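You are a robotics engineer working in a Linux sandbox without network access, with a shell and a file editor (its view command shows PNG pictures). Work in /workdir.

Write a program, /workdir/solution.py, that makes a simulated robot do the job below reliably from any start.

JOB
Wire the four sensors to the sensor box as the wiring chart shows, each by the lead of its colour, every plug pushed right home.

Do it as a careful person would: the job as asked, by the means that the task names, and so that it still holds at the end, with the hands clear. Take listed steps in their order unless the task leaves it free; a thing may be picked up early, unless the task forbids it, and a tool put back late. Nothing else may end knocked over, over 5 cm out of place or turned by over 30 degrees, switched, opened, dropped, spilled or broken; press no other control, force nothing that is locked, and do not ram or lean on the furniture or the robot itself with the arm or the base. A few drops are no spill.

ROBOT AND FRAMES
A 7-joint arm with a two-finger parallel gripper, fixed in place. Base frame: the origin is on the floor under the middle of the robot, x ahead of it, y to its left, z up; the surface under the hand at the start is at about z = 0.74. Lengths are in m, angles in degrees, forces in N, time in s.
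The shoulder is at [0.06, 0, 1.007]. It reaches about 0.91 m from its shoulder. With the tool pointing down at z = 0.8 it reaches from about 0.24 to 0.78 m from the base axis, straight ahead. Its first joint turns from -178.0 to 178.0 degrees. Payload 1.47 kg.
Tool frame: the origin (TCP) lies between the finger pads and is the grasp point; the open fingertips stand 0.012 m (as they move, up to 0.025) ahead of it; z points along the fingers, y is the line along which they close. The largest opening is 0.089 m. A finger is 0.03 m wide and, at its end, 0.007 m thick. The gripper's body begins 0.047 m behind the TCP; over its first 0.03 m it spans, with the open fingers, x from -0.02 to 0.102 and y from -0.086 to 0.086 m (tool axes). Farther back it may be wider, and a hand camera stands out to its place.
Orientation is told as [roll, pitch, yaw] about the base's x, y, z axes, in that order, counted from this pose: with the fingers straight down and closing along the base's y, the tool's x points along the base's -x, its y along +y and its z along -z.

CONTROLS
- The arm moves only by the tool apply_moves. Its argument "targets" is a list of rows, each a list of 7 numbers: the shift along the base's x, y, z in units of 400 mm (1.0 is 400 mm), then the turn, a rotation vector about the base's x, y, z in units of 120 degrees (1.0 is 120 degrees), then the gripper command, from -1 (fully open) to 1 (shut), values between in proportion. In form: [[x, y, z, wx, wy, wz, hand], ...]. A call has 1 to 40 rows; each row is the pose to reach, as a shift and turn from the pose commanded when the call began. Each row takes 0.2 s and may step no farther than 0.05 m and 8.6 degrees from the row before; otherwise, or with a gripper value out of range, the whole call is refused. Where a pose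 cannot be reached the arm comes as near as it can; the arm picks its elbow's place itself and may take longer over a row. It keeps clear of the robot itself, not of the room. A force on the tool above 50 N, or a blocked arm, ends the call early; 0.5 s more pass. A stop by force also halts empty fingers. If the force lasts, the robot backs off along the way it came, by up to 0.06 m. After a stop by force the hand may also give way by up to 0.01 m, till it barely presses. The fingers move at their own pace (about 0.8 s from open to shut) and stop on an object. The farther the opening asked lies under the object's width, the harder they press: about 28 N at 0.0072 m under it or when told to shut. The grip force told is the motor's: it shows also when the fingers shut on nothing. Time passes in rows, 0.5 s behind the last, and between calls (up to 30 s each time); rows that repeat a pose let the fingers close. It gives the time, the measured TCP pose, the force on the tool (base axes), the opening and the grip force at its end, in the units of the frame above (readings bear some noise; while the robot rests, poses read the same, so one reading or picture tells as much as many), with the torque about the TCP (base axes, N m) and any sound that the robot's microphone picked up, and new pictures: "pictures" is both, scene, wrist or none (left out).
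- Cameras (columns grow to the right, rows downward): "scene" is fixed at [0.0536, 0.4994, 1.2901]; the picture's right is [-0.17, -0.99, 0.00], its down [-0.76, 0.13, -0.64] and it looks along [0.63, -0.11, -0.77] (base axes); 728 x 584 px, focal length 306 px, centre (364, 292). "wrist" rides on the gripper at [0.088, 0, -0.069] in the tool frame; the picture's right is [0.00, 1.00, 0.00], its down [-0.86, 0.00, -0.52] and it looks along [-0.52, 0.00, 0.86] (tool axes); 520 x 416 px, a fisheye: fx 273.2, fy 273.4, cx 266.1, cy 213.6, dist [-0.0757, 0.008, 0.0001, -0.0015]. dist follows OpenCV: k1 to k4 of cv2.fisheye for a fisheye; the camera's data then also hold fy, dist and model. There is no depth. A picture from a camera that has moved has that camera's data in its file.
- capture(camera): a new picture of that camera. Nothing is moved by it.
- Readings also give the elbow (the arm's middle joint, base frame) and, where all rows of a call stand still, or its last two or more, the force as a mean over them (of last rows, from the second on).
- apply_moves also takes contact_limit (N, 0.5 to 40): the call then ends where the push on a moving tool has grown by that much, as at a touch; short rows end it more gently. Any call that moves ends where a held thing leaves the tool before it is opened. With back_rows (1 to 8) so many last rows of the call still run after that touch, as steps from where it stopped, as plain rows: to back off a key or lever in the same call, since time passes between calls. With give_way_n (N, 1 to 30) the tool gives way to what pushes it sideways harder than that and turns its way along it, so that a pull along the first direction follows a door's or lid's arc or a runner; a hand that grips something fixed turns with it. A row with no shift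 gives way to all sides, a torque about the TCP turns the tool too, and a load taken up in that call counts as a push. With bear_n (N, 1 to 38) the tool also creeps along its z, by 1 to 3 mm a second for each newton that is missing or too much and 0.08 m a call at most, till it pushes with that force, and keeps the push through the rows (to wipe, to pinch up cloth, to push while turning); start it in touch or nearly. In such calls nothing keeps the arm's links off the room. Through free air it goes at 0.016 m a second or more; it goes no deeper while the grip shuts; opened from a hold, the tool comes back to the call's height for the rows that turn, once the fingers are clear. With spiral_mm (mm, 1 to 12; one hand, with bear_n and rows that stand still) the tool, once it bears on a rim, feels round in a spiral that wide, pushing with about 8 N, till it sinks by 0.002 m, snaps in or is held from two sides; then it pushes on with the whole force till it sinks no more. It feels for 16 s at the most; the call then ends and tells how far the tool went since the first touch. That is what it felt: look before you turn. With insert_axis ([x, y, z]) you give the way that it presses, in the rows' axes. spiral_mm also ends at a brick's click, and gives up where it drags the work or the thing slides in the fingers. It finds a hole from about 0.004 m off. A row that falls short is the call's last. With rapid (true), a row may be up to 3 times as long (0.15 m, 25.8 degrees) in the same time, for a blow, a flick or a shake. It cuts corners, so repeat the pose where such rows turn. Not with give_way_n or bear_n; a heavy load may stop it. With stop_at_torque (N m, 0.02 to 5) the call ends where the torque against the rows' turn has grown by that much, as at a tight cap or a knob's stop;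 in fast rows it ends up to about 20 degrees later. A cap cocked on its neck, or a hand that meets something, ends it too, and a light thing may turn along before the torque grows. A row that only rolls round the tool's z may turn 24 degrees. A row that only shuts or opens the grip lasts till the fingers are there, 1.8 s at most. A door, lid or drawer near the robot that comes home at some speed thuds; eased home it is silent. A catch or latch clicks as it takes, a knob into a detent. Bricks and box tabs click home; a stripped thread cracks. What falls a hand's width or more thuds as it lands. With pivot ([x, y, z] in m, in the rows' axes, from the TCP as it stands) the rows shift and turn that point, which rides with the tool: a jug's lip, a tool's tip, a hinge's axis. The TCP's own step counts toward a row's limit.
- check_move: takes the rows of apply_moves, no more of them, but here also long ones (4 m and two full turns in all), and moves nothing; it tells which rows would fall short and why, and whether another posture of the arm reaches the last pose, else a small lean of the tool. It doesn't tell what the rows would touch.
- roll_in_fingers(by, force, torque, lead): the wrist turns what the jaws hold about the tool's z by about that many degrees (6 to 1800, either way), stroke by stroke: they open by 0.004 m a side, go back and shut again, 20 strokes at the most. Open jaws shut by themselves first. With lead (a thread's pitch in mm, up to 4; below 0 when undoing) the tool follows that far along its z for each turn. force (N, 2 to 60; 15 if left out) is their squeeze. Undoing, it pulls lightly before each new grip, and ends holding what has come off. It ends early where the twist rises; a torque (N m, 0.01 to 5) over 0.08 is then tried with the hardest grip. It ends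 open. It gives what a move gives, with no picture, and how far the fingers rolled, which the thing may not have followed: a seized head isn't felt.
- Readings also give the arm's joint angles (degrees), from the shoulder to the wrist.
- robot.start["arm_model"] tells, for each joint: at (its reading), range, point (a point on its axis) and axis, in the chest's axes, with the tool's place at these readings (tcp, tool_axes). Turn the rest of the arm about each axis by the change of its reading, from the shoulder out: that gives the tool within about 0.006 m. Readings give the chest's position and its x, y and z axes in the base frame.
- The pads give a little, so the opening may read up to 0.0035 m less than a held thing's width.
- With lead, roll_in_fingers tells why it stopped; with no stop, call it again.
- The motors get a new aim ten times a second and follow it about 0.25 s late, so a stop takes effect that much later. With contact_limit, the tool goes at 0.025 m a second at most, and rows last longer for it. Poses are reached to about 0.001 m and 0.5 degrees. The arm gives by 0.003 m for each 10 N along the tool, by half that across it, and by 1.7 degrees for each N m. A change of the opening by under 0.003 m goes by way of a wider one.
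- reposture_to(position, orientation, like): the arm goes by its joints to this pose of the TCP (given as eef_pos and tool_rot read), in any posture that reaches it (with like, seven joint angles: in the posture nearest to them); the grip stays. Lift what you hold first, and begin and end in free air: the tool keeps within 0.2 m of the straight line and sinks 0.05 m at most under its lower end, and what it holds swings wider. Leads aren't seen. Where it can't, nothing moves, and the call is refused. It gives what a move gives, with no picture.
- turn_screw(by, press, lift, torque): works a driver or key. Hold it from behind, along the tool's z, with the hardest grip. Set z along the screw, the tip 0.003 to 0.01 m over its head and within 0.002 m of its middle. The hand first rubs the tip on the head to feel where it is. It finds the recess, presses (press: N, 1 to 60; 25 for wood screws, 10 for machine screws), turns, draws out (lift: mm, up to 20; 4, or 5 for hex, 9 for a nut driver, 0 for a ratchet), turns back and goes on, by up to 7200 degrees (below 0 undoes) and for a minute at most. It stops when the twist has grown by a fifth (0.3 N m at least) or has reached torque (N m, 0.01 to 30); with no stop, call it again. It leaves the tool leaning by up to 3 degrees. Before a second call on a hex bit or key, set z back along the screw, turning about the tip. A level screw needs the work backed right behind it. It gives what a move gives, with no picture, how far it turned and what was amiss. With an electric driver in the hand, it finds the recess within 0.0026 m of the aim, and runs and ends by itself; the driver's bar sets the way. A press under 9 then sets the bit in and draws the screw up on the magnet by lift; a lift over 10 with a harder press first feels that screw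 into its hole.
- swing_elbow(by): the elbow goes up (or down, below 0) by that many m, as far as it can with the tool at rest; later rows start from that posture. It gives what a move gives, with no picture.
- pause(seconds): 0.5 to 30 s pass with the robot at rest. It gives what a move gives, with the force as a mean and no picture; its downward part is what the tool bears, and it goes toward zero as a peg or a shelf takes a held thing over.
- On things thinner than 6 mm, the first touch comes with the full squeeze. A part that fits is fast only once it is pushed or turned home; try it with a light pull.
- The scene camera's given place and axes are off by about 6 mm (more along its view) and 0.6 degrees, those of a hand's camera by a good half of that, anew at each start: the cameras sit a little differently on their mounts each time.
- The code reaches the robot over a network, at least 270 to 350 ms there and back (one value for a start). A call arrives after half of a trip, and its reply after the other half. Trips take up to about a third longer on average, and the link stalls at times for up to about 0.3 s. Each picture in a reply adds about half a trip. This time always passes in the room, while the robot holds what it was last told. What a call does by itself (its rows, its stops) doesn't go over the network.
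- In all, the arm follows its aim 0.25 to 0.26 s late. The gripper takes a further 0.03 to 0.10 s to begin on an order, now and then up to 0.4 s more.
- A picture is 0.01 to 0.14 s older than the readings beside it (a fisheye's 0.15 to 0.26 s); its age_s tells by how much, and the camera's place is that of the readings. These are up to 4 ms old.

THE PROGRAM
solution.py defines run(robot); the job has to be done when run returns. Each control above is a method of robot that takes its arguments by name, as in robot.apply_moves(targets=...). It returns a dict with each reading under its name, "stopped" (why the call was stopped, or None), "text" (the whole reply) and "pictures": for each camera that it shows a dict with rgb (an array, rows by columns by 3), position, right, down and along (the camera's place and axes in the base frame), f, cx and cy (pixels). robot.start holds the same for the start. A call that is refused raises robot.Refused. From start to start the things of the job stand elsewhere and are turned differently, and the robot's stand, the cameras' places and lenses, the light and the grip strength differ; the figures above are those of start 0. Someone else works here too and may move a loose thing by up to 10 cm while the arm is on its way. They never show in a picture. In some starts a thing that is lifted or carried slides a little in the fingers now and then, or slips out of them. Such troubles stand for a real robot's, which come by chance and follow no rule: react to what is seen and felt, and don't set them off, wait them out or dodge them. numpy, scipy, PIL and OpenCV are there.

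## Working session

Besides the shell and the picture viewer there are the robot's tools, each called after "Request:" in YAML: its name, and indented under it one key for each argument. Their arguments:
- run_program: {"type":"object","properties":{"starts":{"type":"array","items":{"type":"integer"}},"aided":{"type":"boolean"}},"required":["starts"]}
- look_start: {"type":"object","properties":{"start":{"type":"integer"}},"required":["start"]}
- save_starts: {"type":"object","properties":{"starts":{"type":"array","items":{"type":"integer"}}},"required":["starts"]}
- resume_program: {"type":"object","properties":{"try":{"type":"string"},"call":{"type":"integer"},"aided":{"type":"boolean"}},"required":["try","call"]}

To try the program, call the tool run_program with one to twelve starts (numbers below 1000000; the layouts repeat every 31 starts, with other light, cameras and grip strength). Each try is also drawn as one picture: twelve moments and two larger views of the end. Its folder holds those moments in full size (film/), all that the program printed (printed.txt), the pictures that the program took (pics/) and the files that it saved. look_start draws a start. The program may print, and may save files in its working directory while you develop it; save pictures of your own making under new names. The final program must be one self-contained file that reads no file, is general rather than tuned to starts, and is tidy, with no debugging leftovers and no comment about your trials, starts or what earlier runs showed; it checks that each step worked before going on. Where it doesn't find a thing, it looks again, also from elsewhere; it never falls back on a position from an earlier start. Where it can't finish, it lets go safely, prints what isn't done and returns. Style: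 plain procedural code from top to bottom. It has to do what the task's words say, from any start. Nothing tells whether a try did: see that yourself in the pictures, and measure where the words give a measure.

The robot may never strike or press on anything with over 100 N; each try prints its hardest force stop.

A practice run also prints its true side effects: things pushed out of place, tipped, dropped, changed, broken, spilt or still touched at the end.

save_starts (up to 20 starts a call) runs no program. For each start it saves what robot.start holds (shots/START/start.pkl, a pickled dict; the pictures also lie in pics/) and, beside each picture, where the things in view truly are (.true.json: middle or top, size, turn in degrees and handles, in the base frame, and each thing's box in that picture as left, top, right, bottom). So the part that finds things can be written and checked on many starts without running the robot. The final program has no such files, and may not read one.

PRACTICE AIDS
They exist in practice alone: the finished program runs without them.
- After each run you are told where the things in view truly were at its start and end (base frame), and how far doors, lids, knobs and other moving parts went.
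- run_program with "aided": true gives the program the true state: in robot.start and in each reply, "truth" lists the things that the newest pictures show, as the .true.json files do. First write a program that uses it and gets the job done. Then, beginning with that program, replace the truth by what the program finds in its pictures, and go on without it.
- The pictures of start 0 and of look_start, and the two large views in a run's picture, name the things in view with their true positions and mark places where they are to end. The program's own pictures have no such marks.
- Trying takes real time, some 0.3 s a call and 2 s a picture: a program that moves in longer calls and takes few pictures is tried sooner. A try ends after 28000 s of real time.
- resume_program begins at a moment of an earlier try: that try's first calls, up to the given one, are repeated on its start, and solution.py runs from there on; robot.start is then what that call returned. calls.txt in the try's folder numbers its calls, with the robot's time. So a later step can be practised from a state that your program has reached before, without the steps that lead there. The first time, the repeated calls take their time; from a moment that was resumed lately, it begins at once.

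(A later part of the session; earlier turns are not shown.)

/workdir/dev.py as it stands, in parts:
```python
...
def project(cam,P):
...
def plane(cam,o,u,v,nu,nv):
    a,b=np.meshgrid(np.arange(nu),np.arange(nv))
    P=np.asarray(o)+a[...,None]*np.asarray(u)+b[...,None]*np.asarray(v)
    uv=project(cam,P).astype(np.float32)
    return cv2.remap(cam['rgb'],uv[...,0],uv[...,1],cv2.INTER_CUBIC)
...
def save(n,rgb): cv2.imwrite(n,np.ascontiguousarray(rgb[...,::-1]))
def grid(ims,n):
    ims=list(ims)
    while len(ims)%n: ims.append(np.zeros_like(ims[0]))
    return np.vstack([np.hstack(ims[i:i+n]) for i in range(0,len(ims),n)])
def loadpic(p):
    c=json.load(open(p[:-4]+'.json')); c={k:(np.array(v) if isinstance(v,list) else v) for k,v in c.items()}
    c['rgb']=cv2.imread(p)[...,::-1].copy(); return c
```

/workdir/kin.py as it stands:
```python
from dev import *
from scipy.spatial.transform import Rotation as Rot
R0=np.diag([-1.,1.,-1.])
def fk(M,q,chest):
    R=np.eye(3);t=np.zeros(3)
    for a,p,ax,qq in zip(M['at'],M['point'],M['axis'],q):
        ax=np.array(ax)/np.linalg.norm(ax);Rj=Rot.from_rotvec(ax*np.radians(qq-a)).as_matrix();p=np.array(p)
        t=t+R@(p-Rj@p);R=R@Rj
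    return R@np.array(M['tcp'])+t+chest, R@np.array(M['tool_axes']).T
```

View /workdir/v/a.png

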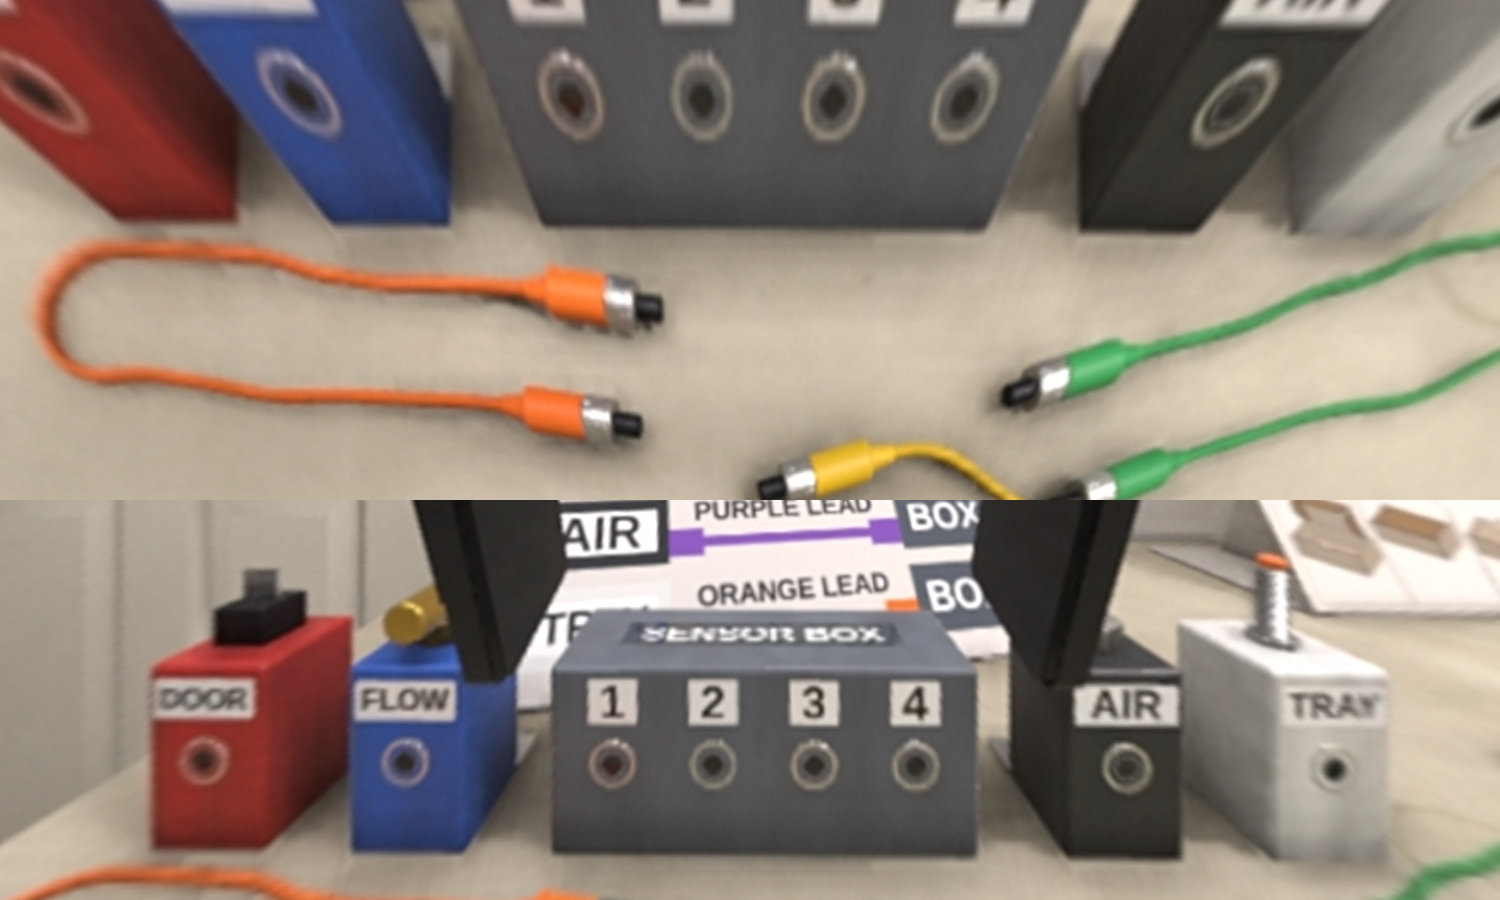

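```bash
cd /workdir; cat > mot.py <<'E'
import numpy as np, cv2, pickle
from scipy.spatial.transform import Rotation as Rot
R0=np.diag([-1.,1.,-1.])
def tool_R(head,lean=0,roll=0):
    # camera side (+x) looks toward head; the fingers lean forward
    return Rot.from_euler('z',head,degrees=True).as_matrix()@Rot.from_euler('x',roll,degrees=True).as_matrix()@Rot.from_euler('y',-lean,degrees=True).as_matrix()@np.diag([1.,-1,-1])
def rpy(R): return Rot.from_matrix(R@R0.T).as_euler('xyz',degrees=True)
def pose(r):
    return np.array(r['eef_pos']),Rot.from_euler('xyz',r['tool_rot'],degrees=True).as_matrix()@R0
S={}
def init(robot): S['robot']=robot;S['r']=robot.start;S['g']=-1;S['log']=[]
def brief(r): return ' '.join(f'{k[:6]}={r[k]}' for k in ('time_s','eef_pos','tool_rot','ft_force','gripper_width','finger_force','joint angles','stopped','sound') if k in r)
def note(r):
    S['r']=r;S['log'].append(r);pickle.dump(S['log'],open('log.pkl','wb'))
def go(p,R,g=None,step=0.04,hold=1,**kw):
    if g is not None:S['g']=g
    p0,Ra=pose(S['r']); d=np.array(p)-p0; w=Rot.from_matrix(R@Ra.T).as_rotvec(degrees=True)
    n=max(1,int(np.ceil(max(np.linalg.norm(d)/step,np.linalg.norm(w)/8))))
    rows=[[*(d*k/n/0.4),*(w*k/n/120),S['g']] for k in list(range(1,n+1))+[n]*hold]
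    note(S['robot'].apply_moves(targets=[[float(x) for x in r] for r in rows],**kw))
    print(np.round(p,4),brief(S['r']))
    return S['r']
def repost(p,R,like):
    note(S['robot'].reposture_to(position=[float(x) for x in p],orientation=[float(x) for x in rpy(R)],like=like));print('repost',brief(S['r']))
CAM=np.array([0.088,0,-0.069])
def look(c,R,**kw): return go(np.array(c)-R@CAM,R,pictures='wrist',hold=2,**kw)
def dirv(a): return np.array([np.cos(np.radians(a)),np.sin(np.radians(a)),0])
Z=np.array([0,0,1.])
E
cat mot.py > solution.py; cat >> solution.py <<'E'
def run(robot):
    init(robot)
    n=dirv(45);t=dirv(-45);c=np.array([0.488,0.473,0.74])
    R=tool_R(45,40)
    repost(c-0.17*n+0.38*Z-R@CAM,R,[45,0,0,105,0,40,0])
    look(c-0.17*n+0.38*Z,R)
    look(c-0.15*n+0.20*Z,tool_R(45,55))
    look(c-0.10*n+0.17*Z-0.16*t,tool_R(45,50))
    look(c-0.10*n+0.17*Z-0.16*t,tool_R(0,35))
    look(c-0.10*n+0.17*Z,tool_R(45,50))
    look(c-0.10*n+0.17*Z+0.16*t,tool_R(45,50))
    look(c-0.10*n+0.17*Z+0.16*t,tool_R(90,35))
    look(c-0.06*n+0.15*Z,tool_R(45,20))
    # yellow plug
    P=np.array([0.438,0.389,0.7475]);h=153;R=tool_R(h,20);a=dirv(h)
    g=1-2*0.032/0.0888
    go(P+0.08*Z,R,g=g,pictures='both',hold=3)
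    corner=np.array([-0.015,0,0.024])
    p=P-0.014*a-0.0075*Z-R@corner
    go(p+0.012*Z,R,pictures='both',hold=2)
    r=go(p-0.006*Z,R,contact_limit=3,step=0.003,pictures='wrist');print(r['text'])
    p=pose(r)[0]+0.002*Z
    go(p,R)
    r=go(p,R,g=1,hold=4,pictures='both');print(r['text'])
    r=go(p+0.04*Z,R,pictures='both')
    r=go(c-0.09*n+0.05*Z-0.06*t,tool_R(45,20),step=0.02,pictures='both')
    print([(x['name'],x['centre'],x.get('yaw'),x.get('tilt')) for x in r['truth'] if 'yellow' in x['name']])
E
```

```text
(no output)
```

Request:
run_program:
  starts: [0]
  aided: true

```text
start 0: the program ran to its end; ended at 43 s after 16 calls; force stops 0; side effects: st yellow lead b is still touched; picture: runs/004_start0/film.png
truly, at the start (base frame, m): green lead middle [0.638, 0.274, 0.743]; green plug middle [0.515, 0.307, 0.747], turned -114.0 degrees; green plug middle [0.532, 0.349, 0.747], turned 65.0 degrees; yellow lead middle [0.503, 0.276, 0.743]; yellow plug middle [0.416, 0.348, 0.747], turned -121.0 degrees; yellow plug middle [0.438, 0.389, 0.747], turned 63.0 degrees; purple lead middle [0.193, 0.463, 0.743]; purple plug middle [0.295, 0.386, 0.747], turned -116.0 degrees; purple plug middle [0.315, 0.427, 0.747], turned -116.0 degrees; orange lead middle [0.324, 0.586, 0.743]; orange plug middle [0.383, 0.473, 0.747], turned -152.0 degrees; orange plug middle [0.421, 0.5, 0.747], turned -145.0 degrees
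truly, at the end (base frame, m): green lead middle [0.638, 0.273, 0.743]; green plug middle [0.516, 0.309, 0.748], turned 69.0 degrees; green plug middle [0.532, 0.349, 0.747], turned 65.0 degrees; yellow lead middle [0.306, 0.355, 0.746]; yellow plug middle [0.375, 0.433, 0.747], turned 162.0 degrees; yellow plug middle [0.388, 0.459, 0.767], turned -31.0 degrees; purple lead middle [0.189, 0.464, 0.742]; purple plug middle [0.289, 0.39, 0.748], turned -115.0 degrees; purple plug middle [0.315, 0.427, 0.747], turned -116.0 degrees; orange lead middle [0.324, 0.586, 0.743]; orange plug middle [0.383, 0.473, 0.747], turned 38.0 degrees; orange plug middle [0.421, 0.5, 0.747], turned -145.0 degrees; wiring chart middle [0.663, 0.623, 0.873], turned -33.0 degrees
truly, parts that move: brown mailer left inner wall turns from 90 (shut) to 0 (open) degrees: -0 at the start, -0 to -0 on the way, -0 at the end; brown mailer left wall top turns from 90 (shut) to 0 (open) degrees: -0 at the start, -0 to -0 on the way, -0 at the end
26.8] ft_for=[-0.3, 0.3, 0.1] grippe=0.0317 finger=0.1 joint =[92.0, 78.7, -84.5, 96.0, 87.3, 101.7, -155.7] stoppe=None
[0.4452 0.3853 0.7617] time_s=32.8 eef_po=[0.4458, 0.3855, 0.7686] tool_r=[0.0, 19.9, -26.8] ft_for=[-0.1, -0.6, 0.8] grippe=0.0317 finger=0.1 joint =[91.6, 79.1, -83.3, 95.8, 87.8, 100.5, -155.9] stoppe=stopped in row 6: the force on the tool changed by as much as was asked; the commanded pose now lies on the row's line, as far along as the tool got
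time_s: 32.8
eef_pos: [0.4458, 0.3855, 0.7686]
tool_rot: [0.0, 19.9, -26.8]
ft_force: [-0.1, -0.6, 0.8]
torque: [0.04, 0.01, 0.0]
gripper_width: 0.0317
finger_force: 0.1
joint angles: [91.6, 79.1, -83.3, 95.8, 87.8, 100.5, -155.9]
elbow: [0.1047, 0.2897, 1.0571]
joints allow a turn about the tool's z of: [330.0, -20.0]
chest position: [-0.0001, 0.0002, 1.0069]
chest axes: [[1.0, 0.0, 0.0], [0.0, 1.0, 0.0], [0.0, 0.0, 1.0]]
stopped in row 6: the force on the tool changed by as much as was asked; the commanded pose now lies on the row's line, as far along as the tool got
[0.4458 0.3855 0.7706] time_s=34.3 eef_po=[0.4456, 0.3853, 0.7704] tool_r=[-0.2, 20.4, -27.3] ft_for=[-0.6, 0.5, 0.0] grippe=0.0317 finger=0.1 joint =[91.3, 78.8, -83.2, 95.6, 87.6, 100.9, -155.4] stoppe=None
[0.4458 0.3855 0.7706] time_s=36.2 eef_po=[0.4455, 0.3852, 0.7705] tool_r=[0.0, 19.9, -27.3] ft_for=[0.3, 0.6, 0.0] grippe=0.0152 finger=28.1 joint =[91.7, 78.8, -83.4, 96.0, 87.7, 100.5, -155.5] stoppe=None
time_s: 36.2
eef_pos: [0.4455, 0.3852, 0.7705]
tool_rot: [0.0, 19.9, -27.3]
ft_force: [0.3, 0.6, 0.0]
mean force: [-0.05, 0.23, 0.49]
torque: [0.01, 0.03, 0.0]
gripper_width: 0.0152
finger_force: 28.1
joint angles: [91.7, 78.8, -83.4, 96.0, 87.7, 100.5, -155.5]
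elbow: [0.1026, 0.2918, 1.0588]
joints allow a turn about the tool's z of: [330.0, -20.0]
chest position: [-0.0001, 0.0002, 1.0069]
chest axes: [[1.0, 0.0, 0.0], [0.0, 1.0, 0.0], [0.0, 0.0, 1.0]]
[0.4458 0.3855 0.8106] time_s=38.1 eef_po=[0.4457, 0.3852, 0.8106] tool_r=[0.1, 19.9, -26.8] ft_for=[0.2, -0.4, -0.1] grippe=0.0152 finger=28.1 joint =[92.0, 76.0, -86.6, 95.4, 84.7, 103.5, -154.9] stoppe=None
[0.3819 0.4518 0.79  ] time_s=42.4 eef_po=[0.3821, 0.4527, 0.7901] tool_r=[0.2, 20.2, -134.7] ft_for=[0.5, -0.2, 0.2] grippe=0.0148 finger=28.4 joint =[127.8, 83.7, -86.1, 119.8, 99.2, 67.5, -40.2] stoppe=None
[('yellow lead', [0.306, 0.355, 0.746], None, None), ('yellow plug', [0.375, 0.433, 0.747], 162.0, 90), ('yellow plug', [0.388, 0.459, 0.767], -32.0, 90)]
```

```bash
cd /workdir; head -12 runs/004_start0/printed.txt | sed 's/ft_for.*finger=[0-9.]*//' ; ls runs/004_start0/pics/*.png | xargs -n1 basename | tr '\n' ' '; python3 -c "
from dev import *
import glob
up=lambda im,s=1.5: cv2.resize(im,None,fx=s,fy=s,interpolation=cv2.INTER_CUBIC)
W=[loadpic(f)['rgb'] for f in sorted(glob.glob('runs/004_start0/pics/*wrist.png'))]
S=[loadpic(f)['rgb'] for f in sorted(glob.glob('runs/004_start0/pics/*scene.png'))]
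save('v/a.png',grid([W[i] for i in (1,2,3,4,8,9,12,13,14)],3))
save('v/b.png',grid([up(s[130:530,220:520],1.6) for s in S[-3:]],3))
"
```

```text
repost time_s=3.3 eef_po=[0.3517, 0.3369, 1.0108] tool_r=[0.0, 40.1, -134.9]  joint =[16.7, -33.5, 36.2, 152.0, 41.2, 19.4, -24.8] stoppe=None
[0.3515 0.3365 1.0106] time_s=4.8 eef_po=[0.351, 0.3355, 1.0106] tool_r=[0.0, 40.1, -134.9]  joint =[16.8, -33.8, 36.0, 152.3, 41.2, 19.5, -24.9] stoppe=None
[0.3862 0.3712 0.8283] time_s=7.5 eef_po=[0.3867, 0.3711, 0.8279] tool_r=[-0.4, 54.5, -135.4]  joint =[67.0, 25.6, -16.2, 155.0, 2.2, -53.6, 8.8] stoppe=None
[0.3015 0.5128 0.7982] time_s=10.1 eef_po=[0.3018, 0.5131, 0.7982] tool_r=[0.3, 50.2, -134.6]  joint =[90.4, 35.4, -12.1, 133.9, 37.4, -37.1, -1.9] stoppe=None
[0.2716 0.5154 0.803 ] time_s=13.0 eef_po=[0.2708, 0.5154, 0.8029] tool_r=[-0.1, 35.2, 179.5]  joint =[84.5, 54.6, 1.5, 72.5, 136.1, -58.6, -68.6] stoppe=None
[0.4147 0.3997 0.7982] time_s=15.9 eef_po=[0.4148, 0.4, 0.7984] tool_r=[0.5, 49.8, -134.7]  joint =[131.3, 68.8, -73.4, 135.7, 144.0, 39.6, -84.2] stoppe=None
[0.5278 0.2865 0.7982] time_s=18.3 eef_po=[0.5281, 0.286, 0.7984] tool_r=[0.1, 50.2, -134.7]  joint =[107.2, 71.6, -76.9, 136.9, 141.7, 62.6, -97.0] stoppe=None
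[0.5304 0.2566 0.803 ] time_s=21.1 eef_po=[0.5304, 0.257, 0.8031] tool_r=[-0.1, 35.0, -90.0]  joint =[83.6, 75.9, -86.3, 119.1, 108.2, 100.2, -124.0] stoppe=None
[0.4038 0.3888 0.7951] time_s=23.7 eef_po=[0.4032, 0.3886, 0.7949] tool_r=[-0.1, 20.0, -135.1]  joint =[126.8, 82.5, -87.5, 128.0, 100.8, 69.9, -49.4] stoppe=None
[0.438  0.389  0.8275] time_s=28.3 eef_po=[0.4387, 0.3898, 0.8275] tool_r=[0.1, 19.8, -27.1]  joint =[93.5, 74.8, -88.2, 95.9, 83.8, 104.6, -153.7] stoppe=None
[0.4452 0.3853 0.7797] time_s=30.4 eef_po=[0.4445, 0.3851, 0.7792] tool_r=[-0.1, 19.9, -26.8]  joint =[92.0, 78.7, -84.5, 96.0, 87.3, 101.7, -155.7] stoppe=None
[0.4452 0.3853 0.7617] time_s=32.8 eef_po=[0.4458, 0.3855, 0.7686] tool_r=[0.0, 19.9, -26.8]  joint =[91.6, 79.1, -83.3, 95.8, 87.8, 100.5, -155.9] stoppe=stopped in row 6: the force on the tool changed by as much as was asked; the commanded pose now lies on the row's line, as far along as the tool got
000_scene.png 000_wrist.png 002_wrist.png 003_wrist.png 005_wrist.png 006_wrist.png 008_wrist.png 009_wrist.png 011_wrist.png 012_wrist.png 014_scene.png 014_wrist.png 015_scene.png 015_wrist.png 016_wrist.png 018_scene.png 018_wrist.png 019_scene.png 019_wrist.png 020_scene.png 020_wrist.png 
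```

View /workdir/v/a.png

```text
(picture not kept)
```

View /workdir/v/b.png

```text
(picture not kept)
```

```bash
cd /workdir; ls; ls runs runs/004_start0; cat > cal0.py <<'E'
from kin import *
from scipy.optimize import least_squares
import sys
log=pickle.load(open('runs/004_start0/log.pkl','rb'))
V=[r for r in log if 'wrist' in (r.get('pictures') or {})]
n=np.array([0.7071,0.7071,0]);t=np.array([0.7071,-0.7071,0]);c0=np.array([0.488,0.473,0.74])
ims=[]
for r in V[:8]:
    c=r['pictures']['wrist']
    ims.append(plane(c,c0-0.27*t+[0,0,0.075],t*0.0003,[0,0,-0.0003],1800,200))
save('v/a.png',np.vstack(ims))
E
python3 cal0.py
```

```text
dev.py
kin.py
mot.py
pics
runs
shots
solution.py
start0
v
runs:
003_start0
004_start0

runs/004_start0:
calls.txt
film
film.png
log.pkl
pics
printed.txt
solution.py
```

View /workdir/v/a.png

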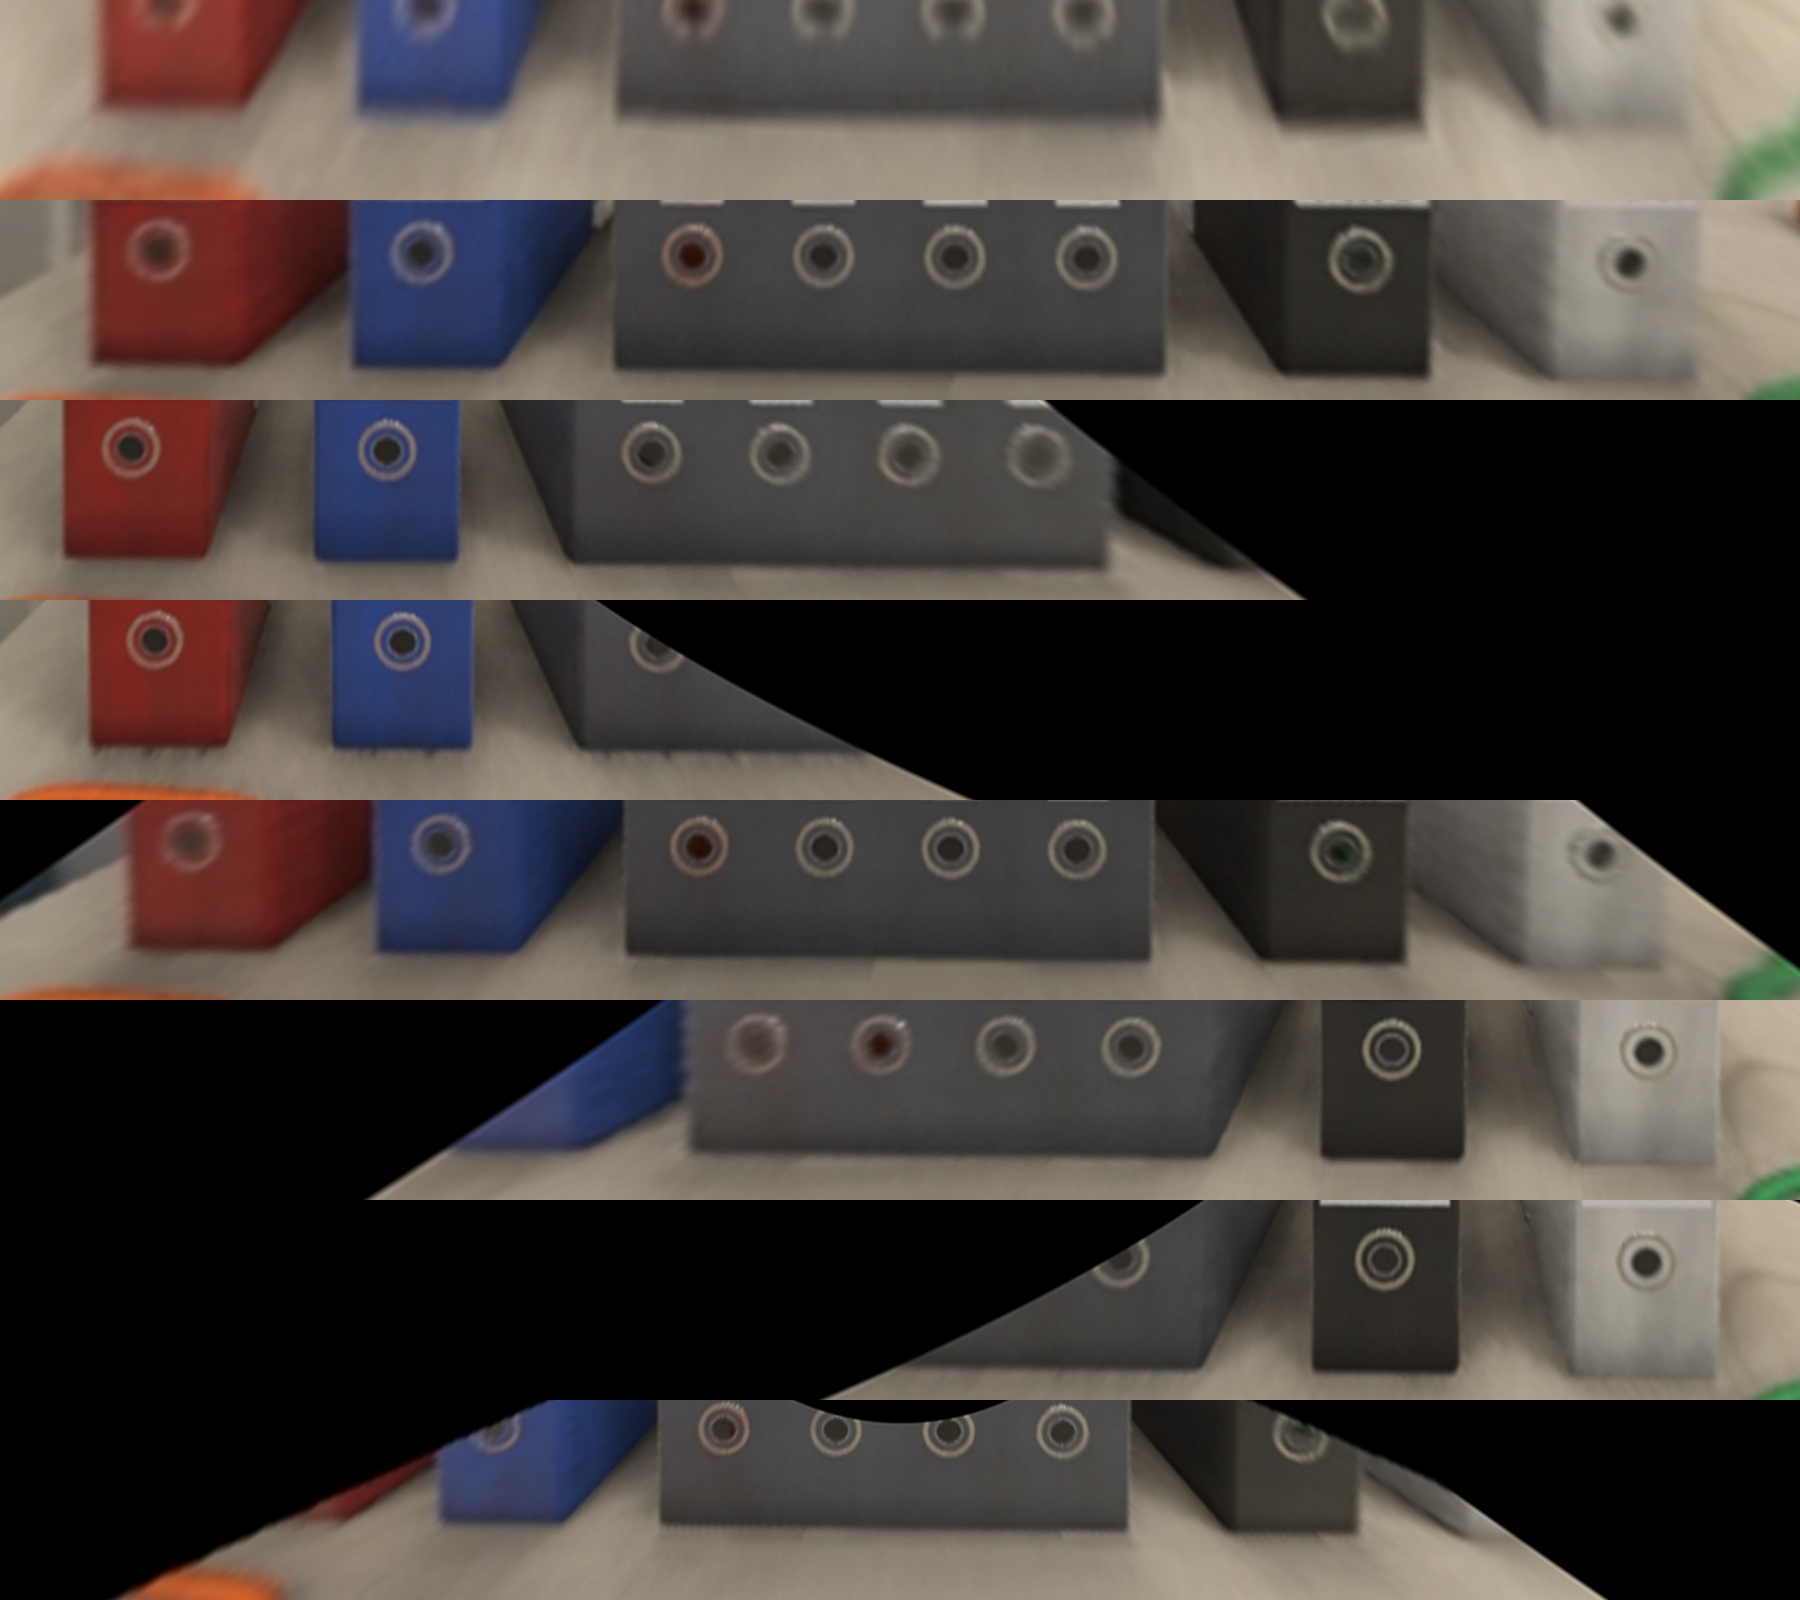

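```bash
cd /workdir; cat > cal0.py <<'E'
from kin import *
from scipy.optimize import least_squares, minimize
from scipy import ndimage as ndi
import sys
log=pickle.load(open('runs/004_start0/log.pkl','rb'))
V=[r for r in log if 'wrist' in (r.get('pictures') or {})]
Z=np.array([0,0,1.])
def corr(c,x):
    A=np.array([c['right'],c['down'],c['along']]).T
    u,_,v=np.linalg.svd(A);A=u@v
    B=A@Rot.from_rotvec(x[3:6]).as_matrix()
    d=dict(c);d['position']=c['position']+A@x[:3];d['right'],d['down'],d['along']=B.T
    if len(x)>6: d['f']=c['f']*(1+x[6]);d['fy']=c['fy']*(1+x[6])
    return d
px=0.00025
def ring(c,P,t,search):
    h=int((0.012+search)/px)
    im=plane(c,P-h*px*t+h*px*Z,t*px,-Z*px,2*h+1,2*h+1).astype(np.float32)
    if im[h-44:h+44,h-44:h+44].max(-1).min()<4: return None
    g=np.log(im.mean(-1)+10)
    y,x=np.mgrid[-44:45,-44:45];r=np.hypot(x,y)*px*1000
    T=(np.exp(-((r-8.2)/1.0)**2)-0.6*(r<4.2)).astype(np.float32)
    m=cv2.matchTemplate(g,T,cv2.TM_CCOEFF_NORMED);j,i=np.unravel_index(m.argmax(),m.shape)
    g=ndi.gaussian_filter(g,1.0);g=g-ndi.gaussian_filter(g,12)
    rr=np.arange(1,10.5,0.25)/1000/px;aa=np.arange(48)*np.pi/24
    def cost(q):
        v=ndi.map_coordinates(g,[q[1]+rr[:,None]*np.sin(aa),q[0]+rr[:,None]*np.cos(aa)],order=1)
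        return (v-v.mean(1,keepdims=True)).ravel()
    s=least_squares(cost,[i+44,j+44],loss='soft_l1',f_scale=0.05,diff_step=None,x_scale=1.0)
    return P+(s.x[0]-h)*px*t-(s.x[1]-h)*px*Z,m.max()
t=np.array([0.7071,-0.7071,0]);n=np.array([0.7071,0.7071,0]);c0=np.array([0.488,0.473,0.775])+0.015*n
S=np.array([c0+s*t for s in(-.243,-.157,-.069,-.026,.017,.06,.15,.238)])
x=np.zeros(6)
for it in range(3):
    obs=[]
    for k,r in enumerate(V):
        c=corr(r['pictures']['wrist'],x)
        for j in range(8):
            d=c['position']-S[j];L=np.linalg.norm(d)
            if L>0.27 or -d@n/L<0.4: continue
            o=ring(c,S[j],t,0.012 if it==0 else 0.003)
            if o and o[1]>0.35: obs.append((k,j,project(c,o[0])))
    def res(p):
        cs=[corr(r['pictures']['wrist'],p[:6]) for r in V];Sx=p[6:].reshape(8,3)
        return np.concatenate([project(cs[k],Sx[j])-uv for k,j,uv in obs]+[p[:3]/0.01,p[3:6]/0.02])
    s=least_squares(res,np.r_[x,S.ravel()],loss='soft_l1',f_scale=0.3,x_scale=0.001);x=s.x[:6];S=s.x[6:].reshape(8,3)
    t=S[-1]-S[0];t[2]=0;t/=np.linalg.norm(t);n=np.cross(Z,t)
    print(len(obs),np.sqrt(np.mean(s.fun**2)),(x[:3]*1000).round(2),np.degrees(x[3:]).round(3))
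print(S.round(4),np.degrees(np.arctan2(n[1],n[0])));m=S[2:6].mean(0);print(m,((S-m)@np.array([t,n,Z]).T*1000).round(2))
e=s.fun[:-6].reshape(-1,2)
for k in range(len(V)): print(k,[(j,*e[i].round(1).tolist()) for i,(kk,j,_) in enumerate(obs) if kk==k])
print(np.sqrt(np.diag(np.linalg.inv(s.jac.T@s.jac)))[:9]*0.3*1000)
pickle.dump((x,S),open('cal0.pkl','wb'))
E
python3 cal0.py
```

```text
41 0.3387675042029066 [3.54 5.96 7.34] [ 0.008  0.113 -0.398]
40 0.32589801893723996 [3.67 6.08 7.34] [ 0.059  0.08  -0.4  ]
40 0.3258203269506522 [3.68 6.08 7.35] [ 0.059  0.08  -0.4  ]
[[0.3258 0.638  0.7854]
 [0.3867 0.5836 0.7804]
 [0.4482 0.5224 0.7802]
 [0.4776 0.4929 0.7803]
 [0.5074 0.4636 0.7799]
 [0.5372 0.4335 0.7802]
 [0.5993 0.3726 0.7794]
 [0.6655 0.3136 0.7735]] 46.31796845743654
[0.49262929 0.47807685 0.78011378] [[-2.3105e+02  4.2000e-01  5.3000e+00]
 [-1.4947e+02  3.2000e+00  3.2000e-01]
 [-6.2710e+01  1.4000e+00  5.0000e-02]
 [-2.1060e+01  3.5000e-01  1.4000e-01]
 [ 2.0720e+01 -2.8000e-01 -2.3000e-01]
 [ 6.3060e+01 -1.4800e+00  4.0000e-02]
 [ 1.5000e+02 -2.6000e+00 -7.4000e-01]
 [ 2.3864e+02  4.2000e-01 -6.5700e+00]]
0 []
1 [(1, 0.2, -0.3), (2, 0.2, -0.3), (3, -0.1, -0.1), (4, -0.4, -0.0), (5, 0.2, 0.0), (6, -0.4, -0.1)]
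2 [(0, -0.0, -0.0), (1, 0.1, -0.2), (2, -0.1, -0.1), (3, -0.2, 0.0), (4, -0.6, -0.1)]
3 [(0, 0.0, 0.0), (1, 0.1, 0.2)]
4 [(1, 0.0, 0.1), (2, 0.5, 0.2), (3, 0.3, 0.4), (4, 0.2, 0.4), (5, 1.0, 0.6), (6, 0.1, 0.3)]
5 [(3, -0.2, -0.1), (4, -0.2, -0.1), (5, -0.1, -0.1), (6, 0.3, -0.2), (7, 0.1, 0.1)]
6 [(6, -0.2, -0.1), (7, -0.0, -0.2)]
7 [(2, -0.4, 0.0), (5, -0.5, -0.2)]
8 [(1, -0.1, -0.1), (2, -0.1, 0.5), (3, -0.1, 0.3), (4, 0.0, 0.2)]
9 [(3, -0.1, 0.5), (4, -0.2, 0.3)]
10 [(4, -0.1, 0.2)]
11 [(3, 0.1, -0.1), (4, 0.0, -0.1)]
12 [(2, 0.0, -0.8), (3, 0.3, -1.0), (4, 0.6, -1.0)]
13 []
[0.274024   0.26118435 0.36256059 1.65661235 1.21334818 0.72601536
 1.12037946 5.83174561 5.47918523]
```

```bash
cd /workdir; cat >> kin.py <<'E'
Z=np.array([0,0,1.])
def corr(c,x):
    A=np.array([c['right'],c['down'],c['along']]).T
    u,_,v=np.linalg.svd(A);A=u@v
    B=A@Rot.from_rotvec(x[3:6]).as_matrix()
    d=dict(c);d['position']=c['position']+A@x[:3];d['right'],d['down'],d['along']=B.T
    if len(x)>6: d['f']=c['f']*(1+x[6]);d['fy']=c['fy']*(1+x[6])
    return d
def dirv(a): return np.array([np.cos(np.radians(a)),np.sin(np.radians(a)),0])
def pose(r): return np.array(r['eef_pos']),Rot.from_euler('xyz',r['tool_rot'],degrees=True).as_matrix()@R0
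up=lambda im,s=1.5: cv2.resize(im,None,fx=s,fy=s,interpolation=cv2.INTER_CUBIC)
E
python3 -c "
from kin import *
x,S=pickle.load(open('cal0.pkl','rb'))
log=pickle.load(open('runs/004_start0/log.pkl','rb'))
V=[r for r in log if 'wrist' in (r.get('pictures') or {})]
ims=[]
for k,P,h in ((1,[0.438,0.389],153),(7,[0.438,0.389],153),(8,[0.438,0.389],153),(9,[0.438,0.389],153),(11,[0.438,0.389],153),(9,[0.416,0.348],150),(2,[0.383,0.473],-52),(7,[0.421,0.5],-55)):
    c=corr(V[k]['pictures']['wrist'],x);a=dirv(h);b=np.cross(Z,a);P=np.r_[P,0.7467]+[0.0014,0.0012,0]
    im=plane(c,P-0.04*a+0.015*b,a*0.0001,-b*0.0001,800,300).copy()
    for i in range(0,800,50): cv2.line(im,(i,0),(i,20 if i%100 else 40),(255,0,0),1)
    for i in range(0,300,50): cv2.line(im,(0,i),(20,i),(255,0,0),1)
    ims.append(im);d=c['position']-P;print(k,(d@a).round(3),(d@b).round(3),d[2].round(3))
save('v/a.png',grid(ims,2))
"
```

```text
1 0.036 0.048 0.183
7 0.011 -0.032 0.137
8 0.052 -0.005 0.169
9 0.044 -0.003 0.121
11 0.043 -0.004 0.112
9 0.046 -0.047 0.121
2 -0.078 -0.039 0.153
7 0.076 -0.027 0.137
```

View /workdir/v/a.png

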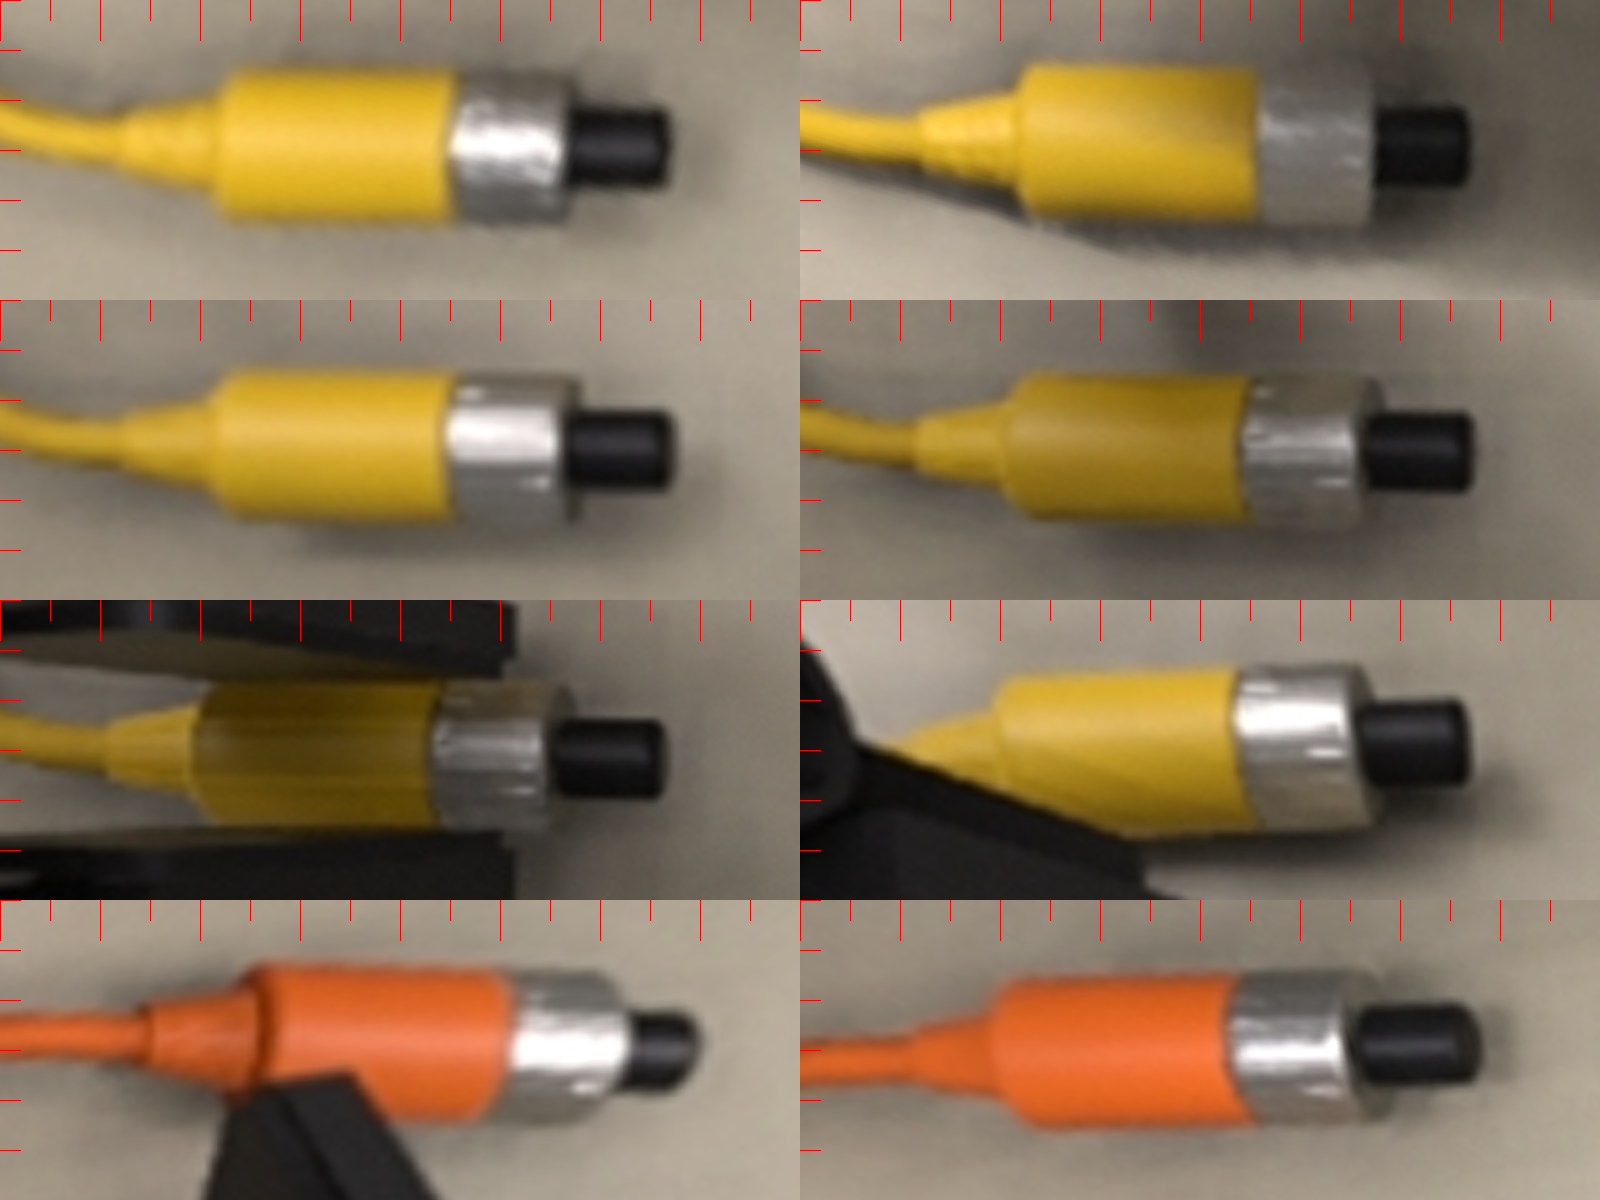

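```bash
cd /workdir; cat mot.py > solution.py; cat >> solution.py <<'E'
def rel(d,g=None,n=1,hold=3,**kw):
    if g is not None:S['g']=g
    rows=[[*(np.array(d)*k/n/0.4),0,0,0,S['g']] for k in list(range(1,n+1))+[n]*hold]
    note(S['robot'].apply_moves(targets=[[float(x) for x in r] for r in rows],**kw));return S['r']
def run(robot):
    init(robot);S['g']=1
    n=dirv(45);t=dirv(-45)
    Rg=Rot.from_euler('xyz',[0,19.9,-27.3],degrees=True).as_matrix()@R0
    tip=Rg.T@(np.array([0.438,0.389,0.7475])+0.0266*dirv(153)-0.0005*dirv(243)-np.array([0.4455,0.3852,0.7705]));print(tip)
    sock=np.array([0.3867,0.5836,0.7804])-[0.0014,0.0012,-0.0008]
    R=tool_R(45,20)
    go(pose(robot.start)[0]+0.03*Z,Rg)
    go(sock-0.05*n+0.03*Z-R@tip,R,step=0.02,pictures='both')
    go(sock-0.004*n-R@tip,R,step=0.01,pictures='both',hold=3)
    def rep(r):
        p,Rr=pose(r);e=p+Rr@tip-sock;F=np.array(r.get('mean force',r['ft_force']))
        print((np.array([e@n,e@t,e[2]])*1000).round(1),np.array([F@n,F@t,F[2]]).round(1),r['torque'],r['tool_rot'],r['stopped'],[k for k in r if 'sound' in k or 'hear' in k],r['text'].split('\n')[-1][:0]+' '.join(l for l in r['text'].split('\n') if 'click' in l))
        return F@n
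    for i in range(24):
        r=rel(0.001*n)
        if rep(r)<-28:break
    print(r['text'])
    robot.capture(camera='wrist')
    for i in range(12):
        r=rel(-0.001*n)
        if rep(r)>5:break
    for i in range(14):
        r=rel(0.001*n)
        if rep(r)<-22:break
    r=rel(-0.004*n);rep(r)
    r=rel(0*n,g=0.4,hold=4,pictures='both');rep(r)
    r=rel(0.08*Z-0.03*n,n=4,pictures='both')
    look(sock-0.06*n+0.2*Z,tool_R(45,35));robot.capture(camera='scene')
E
```

```text
(no output)
```

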